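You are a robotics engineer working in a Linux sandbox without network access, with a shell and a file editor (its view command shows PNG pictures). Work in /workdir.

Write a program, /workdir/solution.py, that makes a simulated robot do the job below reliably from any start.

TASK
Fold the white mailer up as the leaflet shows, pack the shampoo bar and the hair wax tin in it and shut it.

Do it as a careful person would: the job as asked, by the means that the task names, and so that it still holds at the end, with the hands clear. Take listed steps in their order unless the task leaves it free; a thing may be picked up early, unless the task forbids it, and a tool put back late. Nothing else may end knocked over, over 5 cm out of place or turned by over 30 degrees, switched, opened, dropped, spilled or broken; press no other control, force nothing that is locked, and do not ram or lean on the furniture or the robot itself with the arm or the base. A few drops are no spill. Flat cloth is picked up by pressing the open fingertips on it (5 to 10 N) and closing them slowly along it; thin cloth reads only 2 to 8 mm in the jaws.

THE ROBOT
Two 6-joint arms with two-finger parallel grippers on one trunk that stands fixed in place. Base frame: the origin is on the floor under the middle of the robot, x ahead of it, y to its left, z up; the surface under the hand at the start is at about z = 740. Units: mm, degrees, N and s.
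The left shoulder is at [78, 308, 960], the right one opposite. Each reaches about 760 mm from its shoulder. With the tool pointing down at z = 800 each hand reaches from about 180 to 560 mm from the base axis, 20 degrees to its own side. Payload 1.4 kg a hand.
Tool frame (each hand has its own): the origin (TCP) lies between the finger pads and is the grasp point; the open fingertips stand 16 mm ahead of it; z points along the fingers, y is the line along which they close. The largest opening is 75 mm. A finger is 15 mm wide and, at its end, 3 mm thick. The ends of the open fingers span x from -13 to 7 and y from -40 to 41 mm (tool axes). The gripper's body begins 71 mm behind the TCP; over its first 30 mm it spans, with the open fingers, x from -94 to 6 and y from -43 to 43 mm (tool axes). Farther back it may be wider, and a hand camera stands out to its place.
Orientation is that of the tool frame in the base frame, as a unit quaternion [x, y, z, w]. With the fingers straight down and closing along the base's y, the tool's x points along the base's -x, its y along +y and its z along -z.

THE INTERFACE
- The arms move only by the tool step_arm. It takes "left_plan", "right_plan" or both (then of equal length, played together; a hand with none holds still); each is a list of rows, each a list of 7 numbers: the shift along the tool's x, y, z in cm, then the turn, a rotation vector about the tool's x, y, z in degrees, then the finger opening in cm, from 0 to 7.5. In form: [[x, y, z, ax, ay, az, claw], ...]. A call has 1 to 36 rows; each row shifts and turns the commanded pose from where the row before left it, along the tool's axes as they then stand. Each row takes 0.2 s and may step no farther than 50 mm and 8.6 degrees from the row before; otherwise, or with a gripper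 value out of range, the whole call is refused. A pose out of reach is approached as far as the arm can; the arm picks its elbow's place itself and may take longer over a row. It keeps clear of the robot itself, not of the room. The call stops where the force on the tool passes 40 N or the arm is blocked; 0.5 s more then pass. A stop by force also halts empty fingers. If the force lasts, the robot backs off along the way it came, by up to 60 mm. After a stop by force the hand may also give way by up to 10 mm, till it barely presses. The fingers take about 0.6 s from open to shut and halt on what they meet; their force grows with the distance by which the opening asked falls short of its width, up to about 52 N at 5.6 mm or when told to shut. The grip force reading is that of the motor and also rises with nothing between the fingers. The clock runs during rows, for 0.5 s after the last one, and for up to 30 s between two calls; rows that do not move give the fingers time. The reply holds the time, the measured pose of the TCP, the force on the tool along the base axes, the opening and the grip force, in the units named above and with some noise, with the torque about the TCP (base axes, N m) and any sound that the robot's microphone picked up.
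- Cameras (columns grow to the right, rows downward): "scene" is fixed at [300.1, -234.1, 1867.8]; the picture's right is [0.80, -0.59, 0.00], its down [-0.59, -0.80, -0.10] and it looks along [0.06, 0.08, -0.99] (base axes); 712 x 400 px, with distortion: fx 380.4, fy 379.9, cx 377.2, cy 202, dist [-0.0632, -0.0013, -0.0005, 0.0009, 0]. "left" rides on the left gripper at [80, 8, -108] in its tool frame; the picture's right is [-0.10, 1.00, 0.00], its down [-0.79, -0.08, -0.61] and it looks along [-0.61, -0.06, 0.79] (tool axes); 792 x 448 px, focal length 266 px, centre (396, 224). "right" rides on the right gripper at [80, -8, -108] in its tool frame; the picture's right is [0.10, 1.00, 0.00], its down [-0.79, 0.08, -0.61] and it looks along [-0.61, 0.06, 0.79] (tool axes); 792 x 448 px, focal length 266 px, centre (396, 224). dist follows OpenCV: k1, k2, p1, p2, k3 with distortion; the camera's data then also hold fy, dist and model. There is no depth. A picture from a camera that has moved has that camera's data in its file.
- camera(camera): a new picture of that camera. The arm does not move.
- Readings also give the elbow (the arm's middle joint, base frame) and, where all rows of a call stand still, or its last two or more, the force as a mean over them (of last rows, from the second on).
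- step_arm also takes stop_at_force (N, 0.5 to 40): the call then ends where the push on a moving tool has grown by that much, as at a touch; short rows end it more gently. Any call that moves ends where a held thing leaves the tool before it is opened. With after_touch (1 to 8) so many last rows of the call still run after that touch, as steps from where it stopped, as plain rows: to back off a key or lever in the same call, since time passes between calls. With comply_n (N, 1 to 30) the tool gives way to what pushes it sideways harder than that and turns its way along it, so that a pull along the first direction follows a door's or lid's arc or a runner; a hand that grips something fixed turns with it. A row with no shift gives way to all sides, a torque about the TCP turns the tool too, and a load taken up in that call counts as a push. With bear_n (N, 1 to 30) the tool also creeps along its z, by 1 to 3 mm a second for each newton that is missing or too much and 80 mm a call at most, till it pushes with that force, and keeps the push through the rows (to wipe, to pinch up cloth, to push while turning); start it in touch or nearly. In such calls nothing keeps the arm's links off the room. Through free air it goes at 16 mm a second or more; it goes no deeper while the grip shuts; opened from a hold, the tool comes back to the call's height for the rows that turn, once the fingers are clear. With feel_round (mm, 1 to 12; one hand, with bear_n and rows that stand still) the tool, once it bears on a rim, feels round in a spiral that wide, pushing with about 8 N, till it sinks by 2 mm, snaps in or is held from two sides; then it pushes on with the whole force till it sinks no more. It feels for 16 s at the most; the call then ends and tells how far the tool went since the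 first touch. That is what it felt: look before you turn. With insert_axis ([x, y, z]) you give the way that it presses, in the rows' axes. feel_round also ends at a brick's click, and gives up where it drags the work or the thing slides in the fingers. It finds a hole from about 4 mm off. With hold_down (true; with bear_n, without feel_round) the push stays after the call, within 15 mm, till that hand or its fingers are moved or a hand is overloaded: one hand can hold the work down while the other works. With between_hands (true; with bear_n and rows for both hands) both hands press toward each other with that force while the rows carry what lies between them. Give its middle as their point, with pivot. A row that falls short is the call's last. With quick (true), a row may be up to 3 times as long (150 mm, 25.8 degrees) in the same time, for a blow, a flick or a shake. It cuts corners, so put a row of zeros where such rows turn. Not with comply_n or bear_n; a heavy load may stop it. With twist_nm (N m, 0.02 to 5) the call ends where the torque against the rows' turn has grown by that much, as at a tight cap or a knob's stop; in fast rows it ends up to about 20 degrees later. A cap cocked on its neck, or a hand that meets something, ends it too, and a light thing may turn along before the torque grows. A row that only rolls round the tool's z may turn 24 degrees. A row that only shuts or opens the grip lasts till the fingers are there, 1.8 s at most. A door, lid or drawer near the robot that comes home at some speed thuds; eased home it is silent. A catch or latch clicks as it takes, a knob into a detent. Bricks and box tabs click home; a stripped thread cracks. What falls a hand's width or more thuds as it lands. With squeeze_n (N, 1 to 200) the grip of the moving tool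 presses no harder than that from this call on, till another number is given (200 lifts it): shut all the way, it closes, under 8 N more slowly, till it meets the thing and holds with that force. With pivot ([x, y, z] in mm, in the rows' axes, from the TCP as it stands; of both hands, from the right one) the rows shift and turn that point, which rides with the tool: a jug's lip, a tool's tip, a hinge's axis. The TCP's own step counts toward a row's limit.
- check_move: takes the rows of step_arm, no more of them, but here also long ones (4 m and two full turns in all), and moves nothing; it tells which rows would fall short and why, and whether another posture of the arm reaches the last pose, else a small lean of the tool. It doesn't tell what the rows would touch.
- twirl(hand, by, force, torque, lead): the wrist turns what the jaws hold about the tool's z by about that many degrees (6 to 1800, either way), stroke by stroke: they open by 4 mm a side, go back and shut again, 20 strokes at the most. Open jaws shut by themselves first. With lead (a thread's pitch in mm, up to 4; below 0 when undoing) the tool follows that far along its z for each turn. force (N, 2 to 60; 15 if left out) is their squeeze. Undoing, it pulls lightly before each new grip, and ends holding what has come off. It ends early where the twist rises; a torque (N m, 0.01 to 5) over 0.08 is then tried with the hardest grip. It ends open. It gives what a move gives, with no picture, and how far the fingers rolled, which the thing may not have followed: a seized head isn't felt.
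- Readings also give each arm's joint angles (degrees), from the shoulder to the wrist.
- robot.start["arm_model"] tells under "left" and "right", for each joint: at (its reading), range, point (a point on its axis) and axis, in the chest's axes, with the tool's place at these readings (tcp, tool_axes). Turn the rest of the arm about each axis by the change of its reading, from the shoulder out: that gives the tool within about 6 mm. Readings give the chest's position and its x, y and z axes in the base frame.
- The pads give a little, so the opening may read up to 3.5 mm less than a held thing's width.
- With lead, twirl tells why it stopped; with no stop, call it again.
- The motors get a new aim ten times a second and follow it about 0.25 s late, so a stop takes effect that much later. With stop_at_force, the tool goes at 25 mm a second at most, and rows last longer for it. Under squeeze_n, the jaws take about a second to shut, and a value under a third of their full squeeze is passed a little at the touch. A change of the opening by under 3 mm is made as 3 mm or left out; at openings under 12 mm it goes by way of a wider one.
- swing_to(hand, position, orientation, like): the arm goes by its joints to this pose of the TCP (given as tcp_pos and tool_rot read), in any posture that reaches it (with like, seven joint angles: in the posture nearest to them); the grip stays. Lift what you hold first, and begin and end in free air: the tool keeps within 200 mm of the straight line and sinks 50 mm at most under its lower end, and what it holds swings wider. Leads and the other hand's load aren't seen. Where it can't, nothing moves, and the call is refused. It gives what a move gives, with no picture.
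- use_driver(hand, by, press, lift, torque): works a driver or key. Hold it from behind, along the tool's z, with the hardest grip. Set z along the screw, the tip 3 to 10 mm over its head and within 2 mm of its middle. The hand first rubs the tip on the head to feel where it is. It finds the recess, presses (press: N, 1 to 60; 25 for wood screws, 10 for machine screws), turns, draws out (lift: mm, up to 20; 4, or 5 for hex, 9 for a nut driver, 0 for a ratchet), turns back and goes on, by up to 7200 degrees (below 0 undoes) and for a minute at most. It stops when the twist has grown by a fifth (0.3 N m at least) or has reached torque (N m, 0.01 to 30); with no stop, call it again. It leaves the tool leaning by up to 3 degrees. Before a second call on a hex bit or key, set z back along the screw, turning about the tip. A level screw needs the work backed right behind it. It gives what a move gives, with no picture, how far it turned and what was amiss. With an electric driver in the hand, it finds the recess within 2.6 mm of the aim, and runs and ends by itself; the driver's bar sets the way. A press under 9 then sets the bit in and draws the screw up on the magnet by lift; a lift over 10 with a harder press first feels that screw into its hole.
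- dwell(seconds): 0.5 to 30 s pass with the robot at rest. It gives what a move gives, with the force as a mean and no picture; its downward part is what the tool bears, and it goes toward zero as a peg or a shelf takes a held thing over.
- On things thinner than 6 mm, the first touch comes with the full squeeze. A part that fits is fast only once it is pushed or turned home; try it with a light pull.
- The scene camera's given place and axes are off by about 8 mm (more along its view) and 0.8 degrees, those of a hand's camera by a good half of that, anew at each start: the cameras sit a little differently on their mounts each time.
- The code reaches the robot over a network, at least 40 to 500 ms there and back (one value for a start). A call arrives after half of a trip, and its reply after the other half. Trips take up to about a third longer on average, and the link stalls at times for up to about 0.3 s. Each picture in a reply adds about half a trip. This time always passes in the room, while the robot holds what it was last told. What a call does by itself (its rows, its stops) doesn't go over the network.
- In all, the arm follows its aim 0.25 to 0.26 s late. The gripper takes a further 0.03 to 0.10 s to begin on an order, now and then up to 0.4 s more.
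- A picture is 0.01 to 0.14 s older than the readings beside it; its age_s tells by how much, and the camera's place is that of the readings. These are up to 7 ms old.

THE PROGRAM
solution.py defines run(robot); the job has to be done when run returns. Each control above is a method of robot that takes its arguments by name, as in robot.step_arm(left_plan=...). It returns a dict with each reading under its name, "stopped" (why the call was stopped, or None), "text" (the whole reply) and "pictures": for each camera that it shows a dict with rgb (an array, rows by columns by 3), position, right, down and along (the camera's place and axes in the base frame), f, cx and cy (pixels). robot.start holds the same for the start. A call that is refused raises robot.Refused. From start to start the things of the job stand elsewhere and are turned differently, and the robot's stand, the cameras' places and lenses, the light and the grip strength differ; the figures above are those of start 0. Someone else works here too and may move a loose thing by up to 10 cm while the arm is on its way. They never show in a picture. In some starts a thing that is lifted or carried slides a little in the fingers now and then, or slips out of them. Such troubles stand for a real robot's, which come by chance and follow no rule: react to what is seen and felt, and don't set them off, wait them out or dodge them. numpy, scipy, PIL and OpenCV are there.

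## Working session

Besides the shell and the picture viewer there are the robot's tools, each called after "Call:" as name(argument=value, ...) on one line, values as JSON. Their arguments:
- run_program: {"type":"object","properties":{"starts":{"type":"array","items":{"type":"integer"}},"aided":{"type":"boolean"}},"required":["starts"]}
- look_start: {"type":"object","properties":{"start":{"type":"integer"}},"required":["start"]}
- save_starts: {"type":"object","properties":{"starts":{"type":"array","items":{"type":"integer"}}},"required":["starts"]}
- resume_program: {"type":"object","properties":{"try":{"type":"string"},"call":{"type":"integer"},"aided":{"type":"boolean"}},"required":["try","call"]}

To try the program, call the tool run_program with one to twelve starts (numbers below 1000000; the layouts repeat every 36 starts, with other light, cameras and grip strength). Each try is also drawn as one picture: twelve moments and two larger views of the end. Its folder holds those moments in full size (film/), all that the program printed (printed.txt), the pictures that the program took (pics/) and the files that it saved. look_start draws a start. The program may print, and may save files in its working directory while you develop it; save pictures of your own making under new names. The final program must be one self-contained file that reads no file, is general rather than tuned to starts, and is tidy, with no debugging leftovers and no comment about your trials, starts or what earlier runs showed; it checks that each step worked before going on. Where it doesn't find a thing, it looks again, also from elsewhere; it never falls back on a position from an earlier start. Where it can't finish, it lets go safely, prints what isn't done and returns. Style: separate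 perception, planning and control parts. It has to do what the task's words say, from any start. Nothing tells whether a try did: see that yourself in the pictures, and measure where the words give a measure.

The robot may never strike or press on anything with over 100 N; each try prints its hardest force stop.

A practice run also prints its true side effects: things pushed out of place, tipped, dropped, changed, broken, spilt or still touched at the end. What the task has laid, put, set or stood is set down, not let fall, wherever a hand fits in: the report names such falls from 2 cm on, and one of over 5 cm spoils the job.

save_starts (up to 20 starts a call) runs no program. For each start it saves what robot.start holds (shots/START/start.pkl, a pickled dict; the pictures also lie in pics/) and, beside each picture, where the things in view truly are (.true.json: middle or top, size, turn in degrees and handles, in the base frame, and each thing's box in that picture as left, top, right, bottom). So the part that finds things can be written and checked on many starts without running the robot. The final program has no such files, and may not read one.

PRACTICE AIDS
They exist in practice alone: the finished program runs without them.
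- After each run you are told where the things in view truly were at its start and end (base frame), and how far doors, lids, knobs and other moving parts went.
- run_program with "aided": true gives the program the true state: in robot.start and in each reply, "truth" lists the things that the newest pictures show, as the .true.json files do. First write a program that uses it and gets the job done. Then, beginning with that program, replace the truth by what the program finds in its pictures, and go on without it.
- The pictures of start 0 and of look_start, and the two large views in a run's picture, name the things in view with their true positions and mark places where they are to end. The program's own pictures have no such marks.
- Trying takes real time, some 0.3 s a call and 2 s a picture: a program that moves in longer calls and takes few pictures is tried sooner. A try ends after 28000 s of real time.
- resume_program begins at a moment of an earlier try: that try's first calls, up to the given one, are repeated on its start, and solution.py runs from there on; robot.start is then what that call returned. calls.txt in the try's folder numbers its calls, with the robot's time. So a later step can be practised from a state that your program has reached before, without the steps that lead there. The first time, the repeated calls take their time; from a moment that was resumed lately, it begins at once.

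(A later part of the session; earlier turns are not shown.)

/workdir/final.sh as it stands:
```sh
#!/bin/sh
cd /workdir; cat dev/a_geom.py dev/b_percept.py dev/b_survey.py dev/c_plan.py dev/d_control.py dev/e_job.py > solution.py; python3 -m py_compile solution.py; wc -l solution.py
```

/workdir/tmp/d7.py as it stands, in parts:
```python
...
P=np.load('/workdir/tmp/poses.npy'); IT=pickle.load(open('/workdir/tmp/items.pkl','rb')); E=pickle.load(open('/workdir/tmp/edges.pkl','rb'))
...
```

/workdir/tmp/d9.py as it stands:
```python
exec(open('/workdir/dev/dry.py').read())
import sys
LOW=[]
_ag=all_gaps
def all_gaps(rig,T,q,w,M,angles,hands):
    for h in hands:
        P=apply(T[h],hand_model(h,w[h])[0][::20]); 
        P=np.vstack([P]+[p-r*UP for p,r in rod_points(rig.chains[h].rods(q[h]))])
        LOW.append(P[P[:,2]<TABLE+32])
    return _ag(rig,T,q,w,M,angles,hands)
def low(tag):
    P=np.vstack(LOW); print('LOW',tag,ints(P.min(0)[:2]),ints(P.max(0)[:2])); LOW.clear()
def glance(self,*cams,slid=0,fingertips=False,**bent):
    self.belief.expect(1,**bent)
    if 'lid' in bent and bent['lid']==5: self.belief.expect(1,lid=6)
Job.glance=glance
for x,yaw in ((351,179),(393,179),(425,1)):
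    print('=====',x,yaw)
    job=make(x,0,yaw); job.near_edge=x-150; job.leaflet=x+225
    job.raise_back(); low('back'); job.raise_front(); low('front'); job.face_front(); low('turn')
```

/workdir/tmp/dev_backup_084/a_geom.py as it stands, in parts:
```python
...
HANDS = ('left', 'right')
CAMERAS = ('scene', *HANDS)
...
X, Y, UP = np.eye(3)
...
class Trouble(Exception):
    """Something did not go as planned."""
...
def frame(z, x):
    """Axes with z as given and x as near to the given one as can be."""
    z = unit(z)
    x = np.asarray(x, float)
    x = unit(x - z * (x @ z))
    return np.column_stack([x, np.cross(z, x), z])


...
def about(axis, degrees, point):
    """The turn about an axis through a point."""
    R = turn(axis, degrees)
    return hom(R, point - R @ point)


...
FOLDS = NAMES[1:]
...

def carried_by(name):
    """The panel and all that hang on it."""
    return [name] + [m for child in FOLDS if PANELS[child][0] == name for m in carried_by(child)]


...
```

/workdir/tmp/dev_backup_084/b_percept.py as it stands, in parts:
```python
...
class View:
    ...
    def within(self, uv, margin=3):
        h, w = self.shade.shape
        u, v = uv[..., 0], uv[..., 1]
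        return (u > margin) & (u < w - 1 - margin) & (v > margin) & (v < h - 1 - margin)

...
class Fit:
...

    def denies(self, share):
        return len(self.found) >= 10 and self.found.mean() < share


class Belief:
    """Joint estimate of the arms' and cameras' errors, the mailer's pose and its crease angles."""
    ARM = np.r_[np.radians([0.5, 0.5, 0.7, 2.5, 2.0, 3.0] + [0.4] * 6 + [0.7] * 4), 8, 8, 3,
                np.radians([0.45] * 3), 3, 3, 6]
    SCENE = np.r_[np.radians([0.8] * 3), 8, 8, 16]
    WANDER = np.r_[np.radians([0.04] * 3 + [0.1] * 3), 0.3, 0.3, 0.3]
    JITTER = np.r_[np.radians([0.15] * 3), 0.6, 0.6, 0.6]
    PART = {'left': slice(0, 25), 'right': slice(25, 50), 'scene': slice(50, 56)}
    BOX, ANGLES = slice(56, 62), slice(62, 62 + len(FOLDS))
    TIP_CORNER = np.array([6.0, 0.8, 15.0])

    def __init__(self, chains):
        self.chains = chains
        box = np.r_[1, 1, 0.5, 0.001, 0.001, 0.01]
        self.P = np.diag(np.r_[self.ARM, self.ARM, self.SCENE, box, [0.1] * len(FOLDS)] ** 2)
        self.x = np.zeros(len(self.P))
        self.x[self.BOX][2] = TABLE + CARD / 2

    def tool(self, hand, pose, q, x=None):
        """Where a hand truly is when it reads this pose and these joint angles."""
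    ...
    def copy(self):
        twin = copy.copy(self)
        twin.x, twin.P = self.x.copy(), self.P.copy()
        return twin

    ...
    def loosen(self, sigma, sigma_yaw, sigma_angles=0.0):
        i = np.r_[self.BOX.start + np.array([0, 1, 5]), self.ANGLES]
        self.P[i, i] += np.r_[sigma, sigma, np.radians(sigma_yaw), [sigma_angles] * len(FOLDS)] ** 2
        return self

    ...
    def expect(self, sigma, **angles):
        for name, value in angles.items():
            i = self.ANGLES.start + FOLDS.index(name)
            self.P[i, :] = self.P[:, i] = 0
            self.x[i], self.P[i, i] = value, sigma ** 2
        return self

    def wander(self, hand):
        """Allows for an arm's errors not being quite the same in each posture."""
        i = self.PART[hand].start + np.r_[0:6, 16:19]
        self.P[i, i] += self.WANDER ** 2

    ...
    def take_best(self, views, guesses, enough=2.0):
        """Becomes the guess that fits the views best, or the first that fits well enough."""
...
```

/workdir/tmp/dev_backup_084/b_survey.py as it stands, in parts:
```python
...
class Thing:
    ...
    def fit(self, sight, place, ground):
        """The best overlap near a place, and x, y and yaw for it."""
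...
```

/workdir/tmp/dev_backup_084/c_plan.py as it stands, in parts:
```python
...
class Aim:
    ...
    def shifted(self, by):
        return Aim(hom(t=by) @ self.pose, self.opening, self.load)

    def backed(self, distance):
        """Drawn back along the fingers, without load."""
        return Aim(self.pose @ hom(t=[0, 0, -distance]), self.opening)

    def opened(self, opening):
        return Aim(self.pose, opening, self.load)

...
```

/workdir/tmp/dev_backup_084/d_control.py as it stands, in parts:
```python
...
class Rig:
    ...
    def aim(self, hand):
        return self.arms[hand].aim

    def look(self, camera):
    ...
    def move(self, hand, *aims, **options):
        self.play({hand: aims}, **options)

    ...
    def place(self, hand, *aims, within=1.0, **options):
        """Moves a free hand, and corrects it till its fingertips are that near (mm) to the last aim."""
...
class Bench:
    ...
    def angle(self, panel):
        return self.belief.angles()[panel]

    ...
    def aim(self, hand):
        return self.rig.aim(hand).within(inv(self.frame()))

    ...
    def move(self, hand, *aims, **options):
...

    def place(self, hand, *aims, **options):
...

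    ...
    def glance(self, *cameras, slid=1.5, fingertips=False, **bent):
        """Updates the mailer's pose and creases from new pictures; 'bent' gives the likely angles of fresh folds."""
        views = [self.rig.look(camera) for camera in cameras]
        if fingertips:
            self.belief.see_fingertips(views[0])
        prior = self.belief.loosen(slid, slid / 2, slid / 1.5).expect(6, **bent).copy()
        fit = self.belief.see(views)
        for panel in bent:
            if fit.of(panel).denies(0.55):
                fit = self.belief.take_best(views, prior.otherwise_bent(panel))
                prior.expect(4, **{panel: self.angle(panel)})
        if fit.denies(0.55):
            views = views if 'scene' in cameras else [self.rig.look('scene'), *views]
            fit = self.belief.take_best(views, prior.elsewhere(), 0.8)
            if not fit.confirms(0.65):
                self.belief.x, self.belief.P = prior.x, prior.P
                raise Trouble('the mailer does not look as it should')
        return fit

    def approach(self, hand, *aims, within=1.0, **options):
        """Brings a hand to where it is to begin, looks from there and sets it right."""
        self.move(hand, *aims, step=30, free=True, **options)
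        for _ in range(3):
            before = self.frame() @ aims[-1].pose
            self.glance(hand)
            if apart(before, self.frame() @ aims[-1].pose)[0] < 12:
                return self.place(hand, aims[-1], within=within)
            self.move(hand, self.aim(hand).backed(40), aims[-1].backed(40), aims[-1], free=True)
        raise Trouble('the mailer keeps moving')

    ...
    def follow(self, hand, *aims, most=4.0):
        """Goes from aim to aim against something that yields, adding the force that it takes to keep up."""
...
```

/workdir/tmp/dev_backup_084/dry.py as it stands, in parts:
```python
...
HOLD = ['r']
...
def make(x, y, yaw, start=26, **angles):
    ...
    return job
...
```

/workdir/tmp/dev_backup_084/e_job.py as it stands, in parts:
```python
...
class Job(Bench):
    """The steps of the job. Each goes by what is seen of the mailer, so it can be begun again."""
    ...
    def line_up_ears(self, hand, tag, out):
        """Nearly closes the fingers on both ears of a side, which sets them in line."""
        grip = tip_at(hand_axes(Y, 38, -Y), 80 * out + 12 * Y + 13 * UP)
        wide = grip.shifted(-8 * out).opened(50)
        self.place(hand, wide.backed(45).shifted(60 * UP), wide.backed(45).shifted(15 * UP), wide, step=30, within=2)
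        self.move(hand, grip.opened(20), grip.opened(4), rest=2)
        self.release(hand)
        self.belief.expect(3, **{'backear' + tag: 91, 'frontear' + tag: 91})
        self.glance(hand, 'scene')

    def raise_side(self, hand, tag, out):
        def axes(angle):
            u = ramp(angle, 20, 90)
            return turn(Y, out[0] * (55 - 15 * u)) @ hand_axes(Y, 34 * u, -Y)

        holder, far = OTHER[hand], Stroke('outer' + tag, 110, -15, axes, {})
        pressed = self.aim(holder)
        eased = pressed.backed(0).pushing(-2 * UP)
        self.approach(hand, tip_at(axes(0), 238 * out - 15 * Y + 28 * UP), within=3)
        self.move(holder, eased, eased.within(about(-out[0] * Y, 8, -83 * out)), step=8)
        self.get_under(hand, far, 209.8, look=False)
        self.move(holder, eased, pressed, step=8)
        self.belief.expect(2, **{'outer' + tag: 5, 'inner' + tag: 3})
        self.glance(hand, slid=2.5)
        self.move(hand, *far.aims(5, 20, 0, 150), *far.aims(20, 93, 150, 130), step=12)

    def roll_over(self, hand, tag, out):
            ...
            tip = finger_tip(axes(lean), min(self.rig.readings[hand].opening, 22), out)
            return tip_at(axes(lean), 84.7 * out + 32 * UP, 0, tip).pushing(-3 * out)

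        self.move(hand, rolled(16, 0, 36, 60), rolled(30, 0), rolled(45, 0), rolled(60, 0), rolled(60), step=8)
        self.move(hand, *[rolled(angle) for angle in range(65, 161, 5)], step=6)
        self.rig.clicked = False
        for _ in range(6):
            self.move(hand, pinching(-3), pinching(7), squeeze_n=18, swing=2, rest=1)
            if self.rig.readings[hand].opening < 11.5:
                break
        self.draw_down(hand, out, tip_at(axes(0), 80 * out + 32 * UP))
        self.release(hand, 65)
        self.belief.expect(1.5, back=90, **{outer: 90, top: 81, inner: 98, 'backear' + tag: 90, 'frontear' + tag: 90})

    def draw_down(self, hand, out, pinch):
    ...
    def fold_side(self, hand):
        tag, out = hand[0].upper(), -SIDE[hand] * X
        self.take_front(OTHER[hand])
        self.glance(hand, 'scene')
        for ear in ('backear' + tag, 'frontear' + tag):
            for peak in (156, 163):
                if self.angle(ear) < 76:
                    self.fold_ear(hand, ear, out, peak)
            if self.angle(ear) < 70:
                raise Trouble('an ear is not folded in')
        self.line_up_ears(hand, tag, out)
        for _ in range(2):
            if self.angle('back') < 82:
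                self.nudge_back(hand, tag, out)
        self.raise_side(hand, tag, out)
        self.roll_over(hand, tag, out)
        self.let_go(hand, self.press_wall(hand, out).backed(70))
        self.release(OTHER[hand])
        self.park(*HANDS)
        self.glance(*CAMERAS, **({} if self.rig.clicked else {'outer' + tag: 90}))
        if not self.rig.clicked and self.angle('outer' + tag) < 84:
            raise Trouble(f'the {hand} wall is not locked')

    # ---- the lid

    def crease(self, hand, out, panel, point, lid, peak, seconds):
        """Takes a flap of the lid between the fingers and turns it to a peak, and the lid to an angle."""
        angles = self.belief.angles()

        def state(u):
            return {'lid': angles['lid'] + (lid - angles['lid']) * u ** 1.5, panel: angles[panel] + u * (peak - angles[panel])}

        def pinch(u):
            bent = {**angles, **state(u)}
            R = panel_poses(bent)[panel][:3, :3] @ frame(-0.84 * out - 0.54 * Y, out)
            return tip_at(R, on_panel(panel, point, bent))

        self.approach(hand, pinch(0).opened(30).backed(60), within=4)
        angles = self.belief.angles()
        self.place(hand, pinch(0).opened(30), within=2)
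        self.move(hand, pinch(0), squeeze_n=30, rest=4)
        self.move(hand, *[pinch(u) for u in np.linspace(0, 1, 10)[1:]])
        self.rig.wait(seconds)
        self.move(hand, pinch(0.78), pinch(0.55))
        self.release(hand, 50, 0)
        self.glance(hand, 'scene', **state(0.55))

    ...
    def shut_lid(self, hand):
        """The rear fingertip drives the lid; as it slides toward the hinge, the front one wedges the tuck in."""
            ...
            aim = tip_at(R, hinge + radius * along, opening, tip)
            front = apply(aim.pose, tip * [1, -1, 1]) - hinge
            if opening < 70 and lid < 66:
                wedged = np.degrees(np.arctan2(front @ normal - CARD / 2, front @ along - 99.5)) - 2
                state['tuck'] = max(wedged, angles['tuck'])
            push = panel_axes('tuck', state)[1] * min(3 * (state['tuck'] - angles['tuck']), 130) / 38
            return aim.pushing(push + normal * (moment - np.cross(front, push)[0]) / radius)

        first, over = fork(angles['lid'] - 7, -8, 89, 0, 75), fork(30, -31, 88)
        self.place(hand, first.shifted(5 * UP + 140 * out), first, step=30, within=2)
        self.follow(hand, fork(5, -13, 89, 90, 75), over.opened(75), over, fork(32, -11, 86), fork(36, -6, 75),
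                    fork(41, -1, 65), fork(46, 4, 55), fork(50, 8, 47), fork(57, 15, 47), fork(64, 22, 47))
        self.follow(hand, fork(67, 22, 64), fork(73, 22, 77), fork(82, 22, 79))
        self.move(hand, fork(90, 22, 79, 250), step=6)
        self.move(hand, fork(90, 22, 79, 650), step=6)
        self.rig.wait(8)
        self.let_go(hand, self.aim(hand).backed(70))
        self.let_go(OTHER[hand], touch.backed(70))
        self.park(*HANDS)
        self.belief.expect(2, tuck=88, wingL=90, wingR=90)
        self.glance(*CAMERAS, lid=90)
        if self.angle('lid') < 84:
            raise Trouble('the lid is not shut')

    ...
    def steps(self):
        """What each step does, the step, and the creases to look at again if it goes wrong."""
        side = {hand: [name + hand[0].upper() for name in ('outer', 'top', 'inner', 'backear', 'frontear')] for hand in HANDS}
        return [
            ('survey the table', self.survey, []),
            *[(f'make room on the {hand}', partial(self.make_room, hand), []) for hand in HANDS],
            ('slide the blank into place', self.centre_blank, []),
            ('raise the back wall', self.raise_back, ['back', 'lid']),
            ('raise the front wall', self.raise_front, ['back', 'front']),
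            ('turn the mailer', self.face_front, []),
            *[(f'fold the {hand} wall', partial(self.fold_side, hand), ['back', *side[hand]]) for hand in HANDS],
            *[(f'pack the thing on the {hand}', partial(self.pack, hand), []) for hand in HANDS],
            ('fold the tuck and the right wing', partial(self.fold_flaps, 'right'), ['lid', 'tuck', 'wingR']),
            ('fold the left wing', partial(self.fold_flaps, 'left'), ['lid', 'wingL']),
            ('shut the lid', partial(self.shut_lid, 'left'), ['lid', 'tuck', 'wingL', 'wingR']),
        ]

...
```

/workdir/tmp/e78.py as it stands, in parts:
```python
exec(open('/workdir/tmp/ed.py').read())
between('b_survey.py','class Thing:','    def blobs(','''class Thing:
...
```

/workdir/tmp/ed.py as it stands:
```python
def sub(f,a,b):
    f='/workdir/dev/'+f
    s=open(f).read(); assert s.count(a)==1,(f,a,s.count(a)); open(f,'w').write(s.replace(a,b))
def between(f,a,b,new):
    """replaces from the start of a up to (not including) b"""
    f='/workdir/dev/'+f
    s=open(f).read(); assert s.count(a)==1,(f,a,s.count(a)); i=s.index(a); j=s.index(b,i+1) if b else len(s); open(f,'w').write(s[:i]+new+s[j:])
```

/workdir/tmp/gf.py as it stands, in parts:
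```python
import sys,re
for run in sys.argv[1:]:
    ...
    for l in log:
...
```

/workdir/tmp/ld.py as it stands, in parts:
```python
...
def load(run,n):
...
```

```bash
cd /workdir && grep -A1 -B3 "STOP" runs/085_start130/log.txt | cut -c1-150 | tail -6; python3 tmp/gf.py 085_start1{15,19,22,27,29,31,32} 2>&1 | cut -c1-220; cat dev/dry.py | head -90
```

```text
--
491 t1015 pick:1518 r[355 74 5] d[0 2 0] F[1 3 0] w51 | 
492 t1016 pick:1519 r[355 74 5] d[1 1 0] F[0 -1 0] w51 | 
493 t1018 pick:1520 r[356 75 25] d[2 3 2] F[-0 -1 0] w51 | tin[463 -379 768 -4 1]
   !! STOP stopped in row 5 (right hand): the held thing left the tool; the commanded pose is now the measured one
494 t1020 fetch:1567 r[297 48 28] d[115 62 2] F[1 -3 1] w32 | tin[455 -347 749 -2 0]
085_start115
l[s18 g15 F0 dz1] l[s18 g20 F1 dz2] l[s7 g4 F0 dz1] l[ g5 F8 dz-9 CLICK] 
r[s18 g16 F3 dz1] r[s18 g30 F-2 dz3] r[s7 g20 F1 dz2] r[ g20 F14 dz-1] r[s13 g20 F1 dz2] r[ g20 F21 dz-6 CLICK] 
085_start119
l[s18 g14 F0 dz1] l[s18 g29 F1 dz2] l[s7 g22 F1 dz2] l[ g22 F13 dz-3] l[s13 g22 F2 dz1] l[ g23 F21 dz-8] 
l[s10 g10 F1 dz-1] l[ g10 F14 dz-31 CLICK] 
r[s18 g15 F-1 dz0] r[s18 g15 F-0 dz2] r[s7 g4 F2 dz1] r[ g7 F10 dz-6] r[s13 g10 F-2 dz-3] r[ g11 F14 dz-18 CLICK] 
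085_start122
l[s18 g14 F0 dz1] l[s18 g19 F-0 dz2] l[s7 g4 F2 dz1] l[ g3 F5 dz-15 CLICK] 
r[s18 g15 F3 dz0] r[s18 g30 F0 dz2] r[s7 g24 F2 dz1] r[ g24 F14 dz-3] r[s13 g23 F1 dz1] r[ g24 F22 dz-7] 
r[s10 g9 F1 dz-0] r[ g11 F17 dz-19 CLICK] 
085_start127
l[s18 g16 F2 dz-0] l[s18 g16 F1 dz1] l[s7 g4 F1 dz1] l[ g3 F4 dz-17 CLICK] 
r[s18 g15 F2 dz-0] r[s18 g16 F-1 dz2] r[s7 g5 F2 dz2] r[ g6 F8 dz-6] r[s13 g10 F-2 dz-4] r[ g10 F13 dz-20 CLICK] 
085_start129
l[s18 g15 F-0 dz-0] l[s18 g29 F1 dz1] l[s7 g22 F1 dz1] l[ g22 F13 dz-1] l[s13 g22 F0 dz1] l[ g22 F22 dz-5 CLICK] 
r[s18 g15 F-0 dz0] r[s18 g18 F1 dz1] r[s7 g4 F1 dz1] r[ g5 F7 dz-10] r[s13 g14 F-4 dz-8] r[ g15 F16 dz-14 CLICK] 
085_start131
l[s18 g16 F1 dz1] l[s18 g24 F2 dz3] l[s7 g5 F2 dz3] l[ g6 F10 dz-6 CLICK] 
r[s18 g16 F2 dz1] r[s18 g29 F1 dz3] r[s7 g21 F2 dz2] r[ g21 F14 dz1] r[s13 g20 F2 dz2] r[ g22 F22 dz-4 CLICK] 
085_start132
l[s18 g15 F1 dz0] l[s18 g17 F0 dz2] l[s18 g24 F0 dz3] l[s7 g6 F1 dz2] l[ g8 F10 dz-7 CLICK] 
r[s18 g15 F-2 dz1] r[s18 g15 F1 dz2] r[s18 g19 F2 dz3] r[s7 g5 F2 dz2] r[ g5 F8 dz-8] r[s13 g9 F-3 dz-6] r[ g11 F10 dz-25 CLICK] 
"""Kinematic dry run: prints the smallest joint margin and gaps for every play."""
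import sys, pickle; sys.path.insert(0, '/workdir/tmp/dry')
import solution as S
from solution import *
def seg(P, a, b):
    d = b - a; u = np.clip((P - a) @ d / (d @ d), 0, 1)
    return np.linalg.norm(P - a - u[:, None] * d, axis=1)
def rod_points(rods): return [(a + np.linspace(0, 1, 12)[:, None] * (b - a), r) for a, b, r in rods]
_G2 = {n: np.vstack([g[::5], EDGE_AT[EDGE_PANEL == NAMES.index(n)]]) for n, g in S._G.items()}
def all_gaps(rig, T, q, w, M, angles, hands):
    out = {}
    PP = panel_poses(angles); pts = {n: apply(M, apply(PP[n], _G2[n]) + [0, 0, 1.5]) for n in NAMES}
    rods = {h: rig.chains[h].rods(q[h]) for h in HANDS}
    cloud = {h: apply(T[h], hand_model(h, w[h])[0][::6]) for h in HANDS}
    for h in hands:
        c = h[0] + ':'
        for n, P in pts.items():
            if np.linalg.norm(P - apply(T[h], [-20, 0, -80]), axis=1).min() < 150:
                d, a, i = hand_dist(h, T[h], w[h], P); out[c + a + '-' + n] = d - 1.5
            out[c + 'rod-' + n] = min((seg(P, a, b) - r).min() for a, b, r in rods[h]) - 1.5
        part = hand_model(h, w[h])[1][::6]
        out[c + 'body-table'] = cloud[h][part >= 10, 2].min() - TABLE
        box = lambda P: np.linalg.norm(np.maximum(0, np.c_[P[:, 0] - 175, 795 - P[:, 2], P[:, 2] - 925]), axis=1).min()
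        out[c + 'beam'] = min([box(cloud[h])] + [box(P) - r for P, r in rod_points(rods[h])]) - 5
    if np.linalg.norm(T['left'][:3, 3] - T['right'][:3, 3]) < 420:
        d, a, i = hand_dist('left', T['left'], w['left'], cloud['right']); out['HANDS ' + a + '-' + PARTS[hand_model('right', w['right'])[1][::6][i]]] = d - 10
        out['RODS'] = min([(seg(cloud[o], a, b) - r).min() for h, o in (HANDS, HANDS[::-1]) for a, b, r in rods[h]] + [(seg(P, a, b) - r - r2).min() for a, b, r in rods['left'] for P, r2 in rod_points(rods['right'])]) - 10
    return out
_aim = Stroke.aim
def aim2(self, angle, moment=0.0):
    a = _aim(self, angle, moment); a.state = self.state(angle); return a
Stroke.aim = aim2
_within = Aim.within
def within2(self, T):
    a = _within(self, T)
    if hasattr(self, 'state'): a.state = self.state
    return a
Aim.within = within2
HOLD = ['r']
class Fake:
    n = 0; t = 0
    def __init__(s, start): s.start = start; s.truth = []
    def dwell(s, **k): pass
class DryRig(Rig):
    limit = 6; quiet = False
    def tool(self, h):
        return self.arms[h].aim.pose if self.arms[h].aim else Rig.tool(self, h)
    def wait(self, s): pass
    def place(self, hand, *aims, within=1.0, **o): return self.move(hand, *aims, **o)
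    def play(self, paths, step=20, swing=6, **o):
        import inspect
        names = [f.function for f in inspect.stack()[1:9] if f.function not in ('move', 'place', 'play', 'travel', 'approach', 'carry', 'park')]
        line = [f.lineno for f in inspect.stack()[1:9] if f.function not in ('move', 'place', 'play', 'travel', 'approach', 'carry', 'park')][0]
        M = Mf(self); worst = {}; mar = (999,)
        for k, goals in enumerate(zip(*paths.values())):
            begin = {h: self.arms[h].aim for h in paths}
            n = max(1, int(max(max(apart(begin[h].pose, g.pose)[0] / 20, apart(begin[h].pose, g.pose)[1] / 10) for h, g in zip(paths, goals))))
            for i in range(n):
                st = self.belief.angles()
                for h, g in zip(paths, goals):
                    a = begin[h].toward(g, (i + 1) / n); c = self.chains[h]
                    q, short = c.solve(a.pose, self.arms[h].q); self.arms[h].q = q; self.arms[h].aim = a
                    qc = q + c.jacobian(q).T @ a.load / Arm.STIFFNESS
                    m = np.degrees(np.minimum(qc - c.limits[:, 0], c.limits[:, 1] - qc)); mar = min(mar, (m.min() - short, h[0], int(m.argmin()) + 1, k))
                    if hasattr(g, 'state'):
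                        s0 = getattr(begin[h], 'state', g.state)
                        st.update({p: s0.get(p, v) + (v - s0.get(p, v)) * (i + 1) / n for p, v in g.state.items()})
                        if i == n - 1: a.state = g.state
                if not self.quiet:
                    G = all_gaps(self, {h: self.arms[h].aim.pose for h in HANDS}, {h: self.arms[h].q for h in HANDS}, {h: self.arms[h].aim.opening for h in HANDS}, M, st, HANDS if any(hasattr(g, 'state') for g in goals) else paths)
                    for key, d in G.items():
                        if d < self.limit and d < worst.get(key, (99,))[0]: worst[key] = (d, k)
        self.worst_margin = min(getattr(self, 'worst_margin', (999,)), (*mar, names[0] + ':%d' % line))
        if not self.quiet:
            txt = ' '.join('%s %.0f@%d' % (key, *v) for key, v in sorted(worst.items(), key=lambda kv: kv[1]) if not ('f0' in key and v[0] > -3.5) and not (key[2:4] in ('f1','f2','f4') and key[0] == HOLD[0] and key.endswith(('earR', 'front'))))
            if txt or mar[0] < 15: print('%-22s' % ('/'.join(names[:2][::-1]) + ':%d' % line), 'margin %.0f %s j%d@%d |' % mar, txt)
        return True
def make(x, y, yaw, start=26, **angles):
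    rig = DryRig(Fake(pickle.load(open('/workdir/shots/%d/start.pkl' % start, 'rb'))))
    rig.belief.move_box(level_pose(x, y, yaw), 1, 1); rig.belief.expect(1, **angles)
    job = Job(rig); rig.quiet = True; job.park(*HANDS); rig.quiet = False
    return job
S.log = lambda *a, **k: None
def glance(self, *cams, slid=0, fingertips=False, **bent):
    self.belief.expect(1, **bent)
Job.glance = glance
def follow(self, hand, *aims, **k): self.move(hand, *aims)
Job.follow = follow
```

```bash
cd /workdir && python3 - <<'E'
exec(open('/workdir/tmp/ed.py').read())
# A
sub('d_control.py', """        if fit.denies(0.55):
            views = views if""", """        held = any(self.rig.aim(hand).load.any() for hand in HANDS)
        if fit.denies(0.4, 80) if held else fit.denies(0.55):
            views = views if""")
sub('b_percept.py', """    def denies(self, share):
        return len(self.found) >= 10 and""", """    def denies(self, share, points=10):
        return len(self.found) >= points and""")
sub('b_percept.py', """    TIP_CORNER = np.array([6.0, 0.8, 15.0])
""", """    TIP_CORNER = np.array([6.0, 0.8, 15.0])
    locked = ()
""")
sub('b_percept.py', """        self.P[i, i] += np.r_[sigma, sigma, np.radians(sigma_yaw), [sigma_angles] * len(FOLDS)] ** 2
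""", """        creases = [0 if name in self.locked else sigma_angles for name in FOLDS]
        self.P[i, i] += np.r_[sigma, sigma, np.radians(sigma_yaw), creases] ** 2
""")
sub('b_percept.py', """    def wander(self, hand):""", """    def lock(self, *names):
        \"\"\"Takes these creases to stay at a right angle from now on.\"\"\"
        self.locked += names
        self.expect(0.3, **dict.fromkeys(names, 89.7))

    def wander(self, hand):""")
# B
sub('e_job.py', """        self.move(holder, eased, eased.within(about(-out[0] * Y, 8, -83 * out)), step=8)
""", """        self.move(holder, eased, eased.backed(0).within(about(-out[0] * Y, 7, -83 * out)).shifted(4 * UP), step=8)
""")
# C
sub('e_job.py', """            if self.rig.readings[hand].opening < 11.5:
                break
""", """            if self.rig.readings[hand].opening < 11.5:
                break
        if self.rig.readings[hand].opening < 4.5:
            raise Trouble('the wall is not between the fingers')
""")
sub('e_job.py', """        self.belief.expect(1.5, back=90, **{outer: 90, top: 81, inner: 98, 'backear' + tag: 90, 'frontear' + tag: 90})
""", """        self.belief.expect(1.5, back=90, **dict.fromkeys(side_wall(hand), 90))
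""")
sub('e_job.py', """        self.glance(*CAMERAS, **({} if self.rig.clicked else {'outer' + tag: 90}))
        if not self.rig.clicked and self.angle('outer' + tag) < 84:
            raise Trouble(f'the {hand} wall is not locked')
""", """        if not self.rig.clicked:
            self.choose({}, {'outer' + tag: 52, 'top' + tag: 53, 'inner' + tag: 62})
            if self.angle('outer' + tag) < 84:
                raise Trouble(f'the {hand} wall is not locked')
        self.belief.lock(*side_wall(hand))
        self.glance(*CAMERAS)
""")
sub('e_job.py', """        side = {hand: [name + hand[0].upper() for name in ('outer', 'top', 'inner', 'backear', 'frontear')] for hand in HANDS}
""", "")
sub('e_job.py', "['back', *side[hand]]", "['back', *side_wall(hand)]")
sub('a_geom.py', """def carried_by(name):""", """def side_wall(side):
    \"\"\"The panels that make up the left or the right wall.\"\"\"
    return [name + side[0].upper() for name in ('outer', 'top', 'inner', 'backear', 'frontear')]


def carried_by(name):""")
sub('d_control.py', """    def approach(self, hand,""", """    def choose(self, *shapes):
        \"\"\"Looks with all cameras, and goes by that of several sets of crease angles which fits best.\"\"\"
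        views = [self.rig.look(camera) for camera in CAMERAS]
        self.belief.take_best(views, [self.belief.copy().loosen(2, 1, 1).expect(6, **shape) for shape in shapes])

    def approach(self, hand,""")
# D
sub('e_job.py', "def crease(self, hand, out, panel, point, lid, peak, seconds):", "def crease(self, hand, out, panel, point, lid, peak, seconds, slant=0.64):")
sub('e_job.py', "frame(-0.84 * out - 0.54 * Y, out)", "frame(-out - slant * Y, out - Y)")
sub('e_job.py', """        self.glance(hand, 'scene')
        angles = self.belief.angles()

        def fork(""", """        self.glance(hand, 'scene')
        if self.angle('lid') > 32:
            self.crease(hand, out, 'tuck', 45 * out + 244 * Y, -32, 75, 7, slant=0)
        angles = self.belief.angles()

        def fork(""")
between('e_job.py', "        first, over = fork(", "        self.follow(hand, fork(67", """        lean = np.interp(angles['lid'], [8, 25], [-8, -26])
        first, over = fork(angles['lid'] - 7, lean, 89, 0, 75), fork(30, -31, 88)
        self.place(hand, first.shifted(5 * UP + 140 * out), first, step=30, within=2)
        self.follow(hand, fork(angles['lid'], lean - 5, 89, 90, 75), over.opened(75), over)
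        self.follow(hand, fork(32, -11, 86), fork(36, -6, 75), fork(41, -1, 65), fork(46, 4, 55), fork(49, 7, 48))
        self.follow(hand, *[fork(lid, lid - 42, 47, opening=43) for lid in (50, 57, 64)])
""")
sub('e_job.py', """        self.belief.expect(2, tuck=88, wingL=90, wingR=90)
        self.glance(*CAMERAS, lid=90)
        if self.angle('lid') < 84:""", """        self.belief.expect(2, wingL=90, wingR=90)
        self.choose({'lid': 91, 'tuck': 88}, *[{'lid': lid, 'tuck': 56} for lid in (25, 40, 55, 70)])
        if self.angle('lid') < 84 or self.angle('tuck') < 75:""")
E
grep -n "^def frame" -A8 dev/a_geom.py; cat tmp/d11.py; cat tmp/d7.py
```

```text
53:def frame(z, x):
54-    """Axes with z as given and x as near to the given one as can be."""
55-    z = unit(z)
56-    x = np.asarray(x, float)
57-    x = unit(x - z * (x @ z))
58-    return np.column_stack([x, np.cross(z, x), z])
59-
60-
61-def hom(R=None, t=None):
s=open('/workdir/tmp/d9.py').read(); exec(s[:s.index('for x,yaw in')])
def low(tag):
    if LOW and sum(map(len,LOW)): P=np.vstack(LOW); print('LOW',tag,ints(P.min(0)[:2]),ints(P.max(0)[:2]))
    LOW.clear()
A=dict(front=90,back=90,lid=float(sys.argv[1]))
for t in 'LR': A.update({'outer'+t:90,'top'+t:81,'inner'+t:98,'backear'+t:90,'frontear'+t:90})
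Job.sight=lambda self,thing,*c,ground=TABLE: np.array([480,460 if thing is BAR else -460,0.]) if ground==TABLE else None
def carry(self,hand,*aims,**o): self.rig.move(hand,*[a.opened(51) for a in aims])
Job.carry=carry
for x in map(float,sys.argv[2:]):
    print('=====',x)
    job=make(x,0,-90,**A); job.things={'left':BAR,'right':TIN}; HOLD[0]='x'
    for h in HANDS: job.pack(h)
    for h in ('right','left'):
        HOLD[0]=OTHER[h][0]
        try: job.fold_flaps(h)
        except Trouble as e: print(e)
        low(h)
    job.belief.expect(1,lid=-8,tuck=59)
    job.shut_lid('left')
exec(open('/workdir/dev/dry.py').read())
import time
P=np.load('/workdir/tmp/poses.npy'); IT=pickle.load(open('/workdir/tmp/items.pkl','rb')); E=pickle.load(open('/workdir/tmp/edges.pkl','rb'))
for n in range(36):
    x,y,yaw=P[n]; job=make(x,y,np.degrees(yaw),n); rig=job.rig; rig.quiet=True
    rig.worst_margin=(999,)
    job.calibrate((60, 150, 0, 0, -35), (30, 100, 15, 0, 35))
    m1=rig.worst_margin
    rig.worst_margin=(999,); list(job.look_out()); m2=rig.worst_margin
    s=''
    for h,th in (('left',BAR),('right',TIN)):
        place=np.array(IT[n][th.name]); t=time.time()
        pl=plan_grip(rig.chains[h],h,th,place,(-25, -12, 0, 12, 24, 35, 42),(480,SIDE[h]*460))
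        p2=plan_grip(rig.chains[h],h,th,place,[35])
        s+=' | %s far %.0f %s direct %s %.1fs'%(ints(place),outward(rig.chains[h],place)[1],pl and ints(pl),p2 and ints(p2),time.time()-t)
    print(n,'cal %.0f'%m1[0],'look %.0f'%m2[0],s,flush=True)
```

```bash
cd /workdir && python3 - <<'E'
exec(open('/workdir/tmp/ed.py').read())
sub('e_job.py', "frame(-out - slant * Y, out - Y)", "frame(-out - slant * Y, -Y)")
E
cat > tmp/d12.py <<'E'
s=open('/workdir/tmp/d9.py').read(); exec(s[:s.index('for x,yaw in')])
A=dict(front=90,back=90,wingL=90,wingR=90)
for t in 'LR': A.update({'outer'+t:90,'top'+t:90,'inner'+t:90,'backear'+t:90,'frontear'+t:90})
Job.choose=lambda self,*s: self.belief.expect(1,**s[0])
for x,lid,tuck in ((415,54,55),(391,60,55),(430,45,55),(415,0,58),(415,18,58)):
    print('=====',x,lid)
    job=make(x,0,-90,lid=lid,tuck=tuck,**A); HOLD[0]='r'
    job.shut_lid('left')
E
./dry.sh tmp/d12.py 2>&1 | grep "=====\|crease\|Error\|File\|shut_lid:\|shut_lid/" | cut -c1-170
```

```text
===== 415 54
shut_lid/crease:1934   margin -200 l j5@0 | 
shut_lid/crease:1934   margin -203 l j5@0 | 
shut_lid/crease:1936   margin -345 l j4@0 | l:beam -29@0
shut_lid/crease:1937   margin -332 l j4@0 | l:beam -29@0
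shut_lid/crease:1938   margin -622 l j4@7 | l:beam -29@0
shut_lid/crease:1940   margin -39 l j4@1 | 
crease/release:1389    margin -39 l j4@1 | 
crease/release:1390    margin -41 l j4@0 | 
<module>/shut_lid:2007 margin 6 l j5@0 | 
shut_lid/follow:87     margin 29 l j4@1 | l:f1-lid -3@2 l:f1-tuck -3@2
shut_lid/follow:87     margin 40 l j5@0 | l:body-tuck -17@4 l:f2-lid -9@3 l:body-lid -8@4 l:f2-tuck -8@2 l:f1-lid -6@1 l:f1-tuck -6@1
shut_lid/follow:87     margin 48 l j3@2 | l:body-tuck -18@1 l:f4-tuck -18@2 l:f4-lid -10@0
shut_lid/follow:87     margin 39 l j3@2 | l:f4-tuck -16@0 l:body-tuck -6@1 l:f3-tuck 2@2
shut_lid/let_go:1383   margin 39 l j3@0 | l:f4-tuck 3@1
shut_lid/let_go:1384   margin 30 l j3@0 | l:f4-tuck 4@0 l:f3-tuck 6@0
===== 391 60
shut_lid/crease:1934   margin -215 l j5@0 | 
shut_lid/crease:1934   margin -221 l j5@0 | 
shut_lid/crease:1936   margin -293 l j4@0 | l:beam -41@0
shut_lid/crease:1937   margin -289 l j4@0 | l:beam -41@0
shut_lid/crease:1938   margin -659 l j4@8 | l:beam -41@0
shut_lid/crease:1940   margin -598 l j4@0 | l:beam -24@1
crease/release:1389    margin -413 l j4@1 | l:beam -25@0
crease/release:1390    margin -448 l j4@1 | l:beam 6@0
<module>/shut_lid:2007 margin -605 l j6@0 | 
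shut_lid/follow:87     margin 30 l j5@1 | l:f1-tuck 1@2
shut_lid/follow:87     margin 41 l j5@0 | l:f4-tuck -15@4 l:f4-lid -10@4 l:f2-lid -9@3 l:f1-lid -7@2 l:f2-tuck -6@2 l:f1-tuck -5@1
shut_lid/follow:87     margin 43 l j3@2 | l:body-tuck -18@1 l:f4-tuck -18@2 l:f4-lid -10@0 l:body-lid -6@1
shut_lid/follow:87     margin 35 l j3@2 | l:f4-tuck -18@0 l:body-tuck -9@1
<module>/shut_lid:2012 margin 34 l j3@0 | l:f3-tuck -0@0
<module>/shut_lid:2013 margin 33 l j3@0 | l:f3-tuck -0@0
shut_lid/let_go:1383   margin 35 l j3@0 | l:body-tuck -5@1 l:f3-tuck -0@0
shut_lid/let_go:1384   margin 26 l j3@0 | l:f4-tuck -3@0 l:f3-tuck -2@0 l:f2-tuck 6@0
===== 430 45
shut_lid/crease:1934   margin -117 l j4@0 | l:beam -31@0
shut_lid/crease:1934   margin -67 l j4@0 | 
shut_lid/crease:1936   margin -111 l j4@0 | 
shut_lid/crease:1937   margin -110 l j4@0 | 
shut_lid/crease:1938   margin -101 l j4@0 | l:f0-tuck -4@0
shut_lid/crease:1940   margin -8 l j4@1 | 
crease/release:1389    margin -8 l j4@0 | 
crease/release:1390    margin -11 l j4@0 | 
<module>/shut_lid:2007 margin 6 l j5@0 | 
shut_lid/follow:87     margin 25 l j4@1 | l:f1-lid -5@2 l:f1-tuck -5@2
shut_lid/follow:87     margin 40 l j5@0 | l:body-tuck -18@4 l:f2-tuck -7@1 l:f1-tuck -6@0 l:f4-lid -5@2 l:f2-lid -4@1
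shut_lid/follow:87     margin 51 l j5@0 | l:wrist-tuck -18@0 l:f4-tuck -18@1 l:f4-lid -2@0
shut_lid/follow:87     margin 42 l j3@2 | l:body-tuck -9@0 l:f3-tuck 5@1
===== 415 0
shut_lid/follow:87     margin 29 l j4@1 | l:f1-tuck -8@2 l:f2-tuck -7@1 l:f2-lid -7@1 l:f3-lid 2@2
shut_lid/follow:87     margin 40 l j5@0 | l:f4-tuck -17@3 l:f3-tuck -9@0
shut_lid/follow:87     margin 48 l j3@2 | l:f4-tuck -17@0
===== 415 18
shut_lid/follow:87     margin 29 l j4@1 | l:f1-lid -4@2 l:f1-tuck -4@2
shut_lid/follow:87     margin 40 l j5@0 | l:body-tuck -18@4 l:body-lid -8@4 l:f2-tuck -8@2 l:f2-lid -8@2 l:f1-tuck -5@0 l:f1-lid -1@0
shut_lid/follow:87     margin 48 l j3@2 | l:f4-tuck -18@2 l:body-tuck -17@1 l:body-lid -9@0 l:f4-lid 2@1
shut_lid/follow:87     margin 39 l j3@2 | l:f4-tuck -10@0
```

```bash
cd /workdir && wc -l dev/*.py && cat tmp/plan.json && cat tmp/ed.py && cat dry.sh && cat tmp/d12.py
```

```text
   273 dev/a_geom.py
   445 dev/b_percept.py
   159 dev/b_survey.py
   210 dev/c_plan.py
   349 dev/d_control.py
    32 dev/dbg.py
    88 dev/dry.py
     0 dev/e0.py
    22 dev/e1.py
     7 dev/e10.py
    33 dev/e11.py
    28 dev/e2.py
    27 dev/e3.py
    15 dev/e4.py
     7 dev/e5.py
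    16 dev/e6.py
     5 dev/e7.py
    16 dev/e8.py
     5 dev/e9.py
   635 dev/e_job.py
    56 dev/fit0.py
     1 dev/head.py
    47 dev/kin.py
    43 dev/lib0.py
    22 dev/mo.py
   123 dev/model.py
    18 dev/mont.py
    63 dev/srch.py
     2 dev/tail.py
    18 dev/viz.py
    99 dev/y_dev.py
    67 dev/z_dev.py
  2931 total
{"troubles": 4, "minutes": 70}
def sub(f,a,b):
    f='/workdir/dev/'+f
    s=open(f).read(); assert s.count(a)==1,(f,a,s.count(a)); open(f,'w').write(s.replace(a,b))
def between(f,a,b,new):
    """replaces from the start of a up to (not including) b"""
    f='/workdir/dev/'+f
    s=open(f).read(); assert s.count(a)==1,(f,a,s.count(a)); i=s.index(a); j=s.index(b,i+1) if b else len(s); open(f,'w').write(s[:i]+new+s[j:])
#!/bin/sh
# builds an empty program under another name for dry runs, leaves solution.py alone
cd /workdir; mkdir -p tmp/dry; cat dev/head.py dev/a_geom.py dev/b_percept.py dev/b_survey.py dev/c_plan.py dev/d_control.py dev/e_job.py dev/dbg.py dev/y_dev.py dev/z_dev.py dev/e0.py dev/tail.py > tmp/dry/solution.py; python3 "$@"
s=open('/workdir/tmp/d9.py').read(); exec(s[:s.index('for x,yaw in')])
A=dict(front=90,back=90,wingL=90,wingR=90)
for t in 'LR': A.update({'outer'+t:90,'top'+t:90,'inner'+t:90,'backear'+t:90,'frontear'+t:90})
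Job.choose=lambda self,*s: self.belief.expect(1,**s[0])
for x,lid,tuck in ((415,54,55),(391,60,55),(430,45,55),(415,0,58),(415,18,58)):
    print('=====',x,lid)
    job=make(x,0,-90,lid=lid,tuck=tuck,**A); HOLD[0]='r'
    job.shut_lid('left')
```

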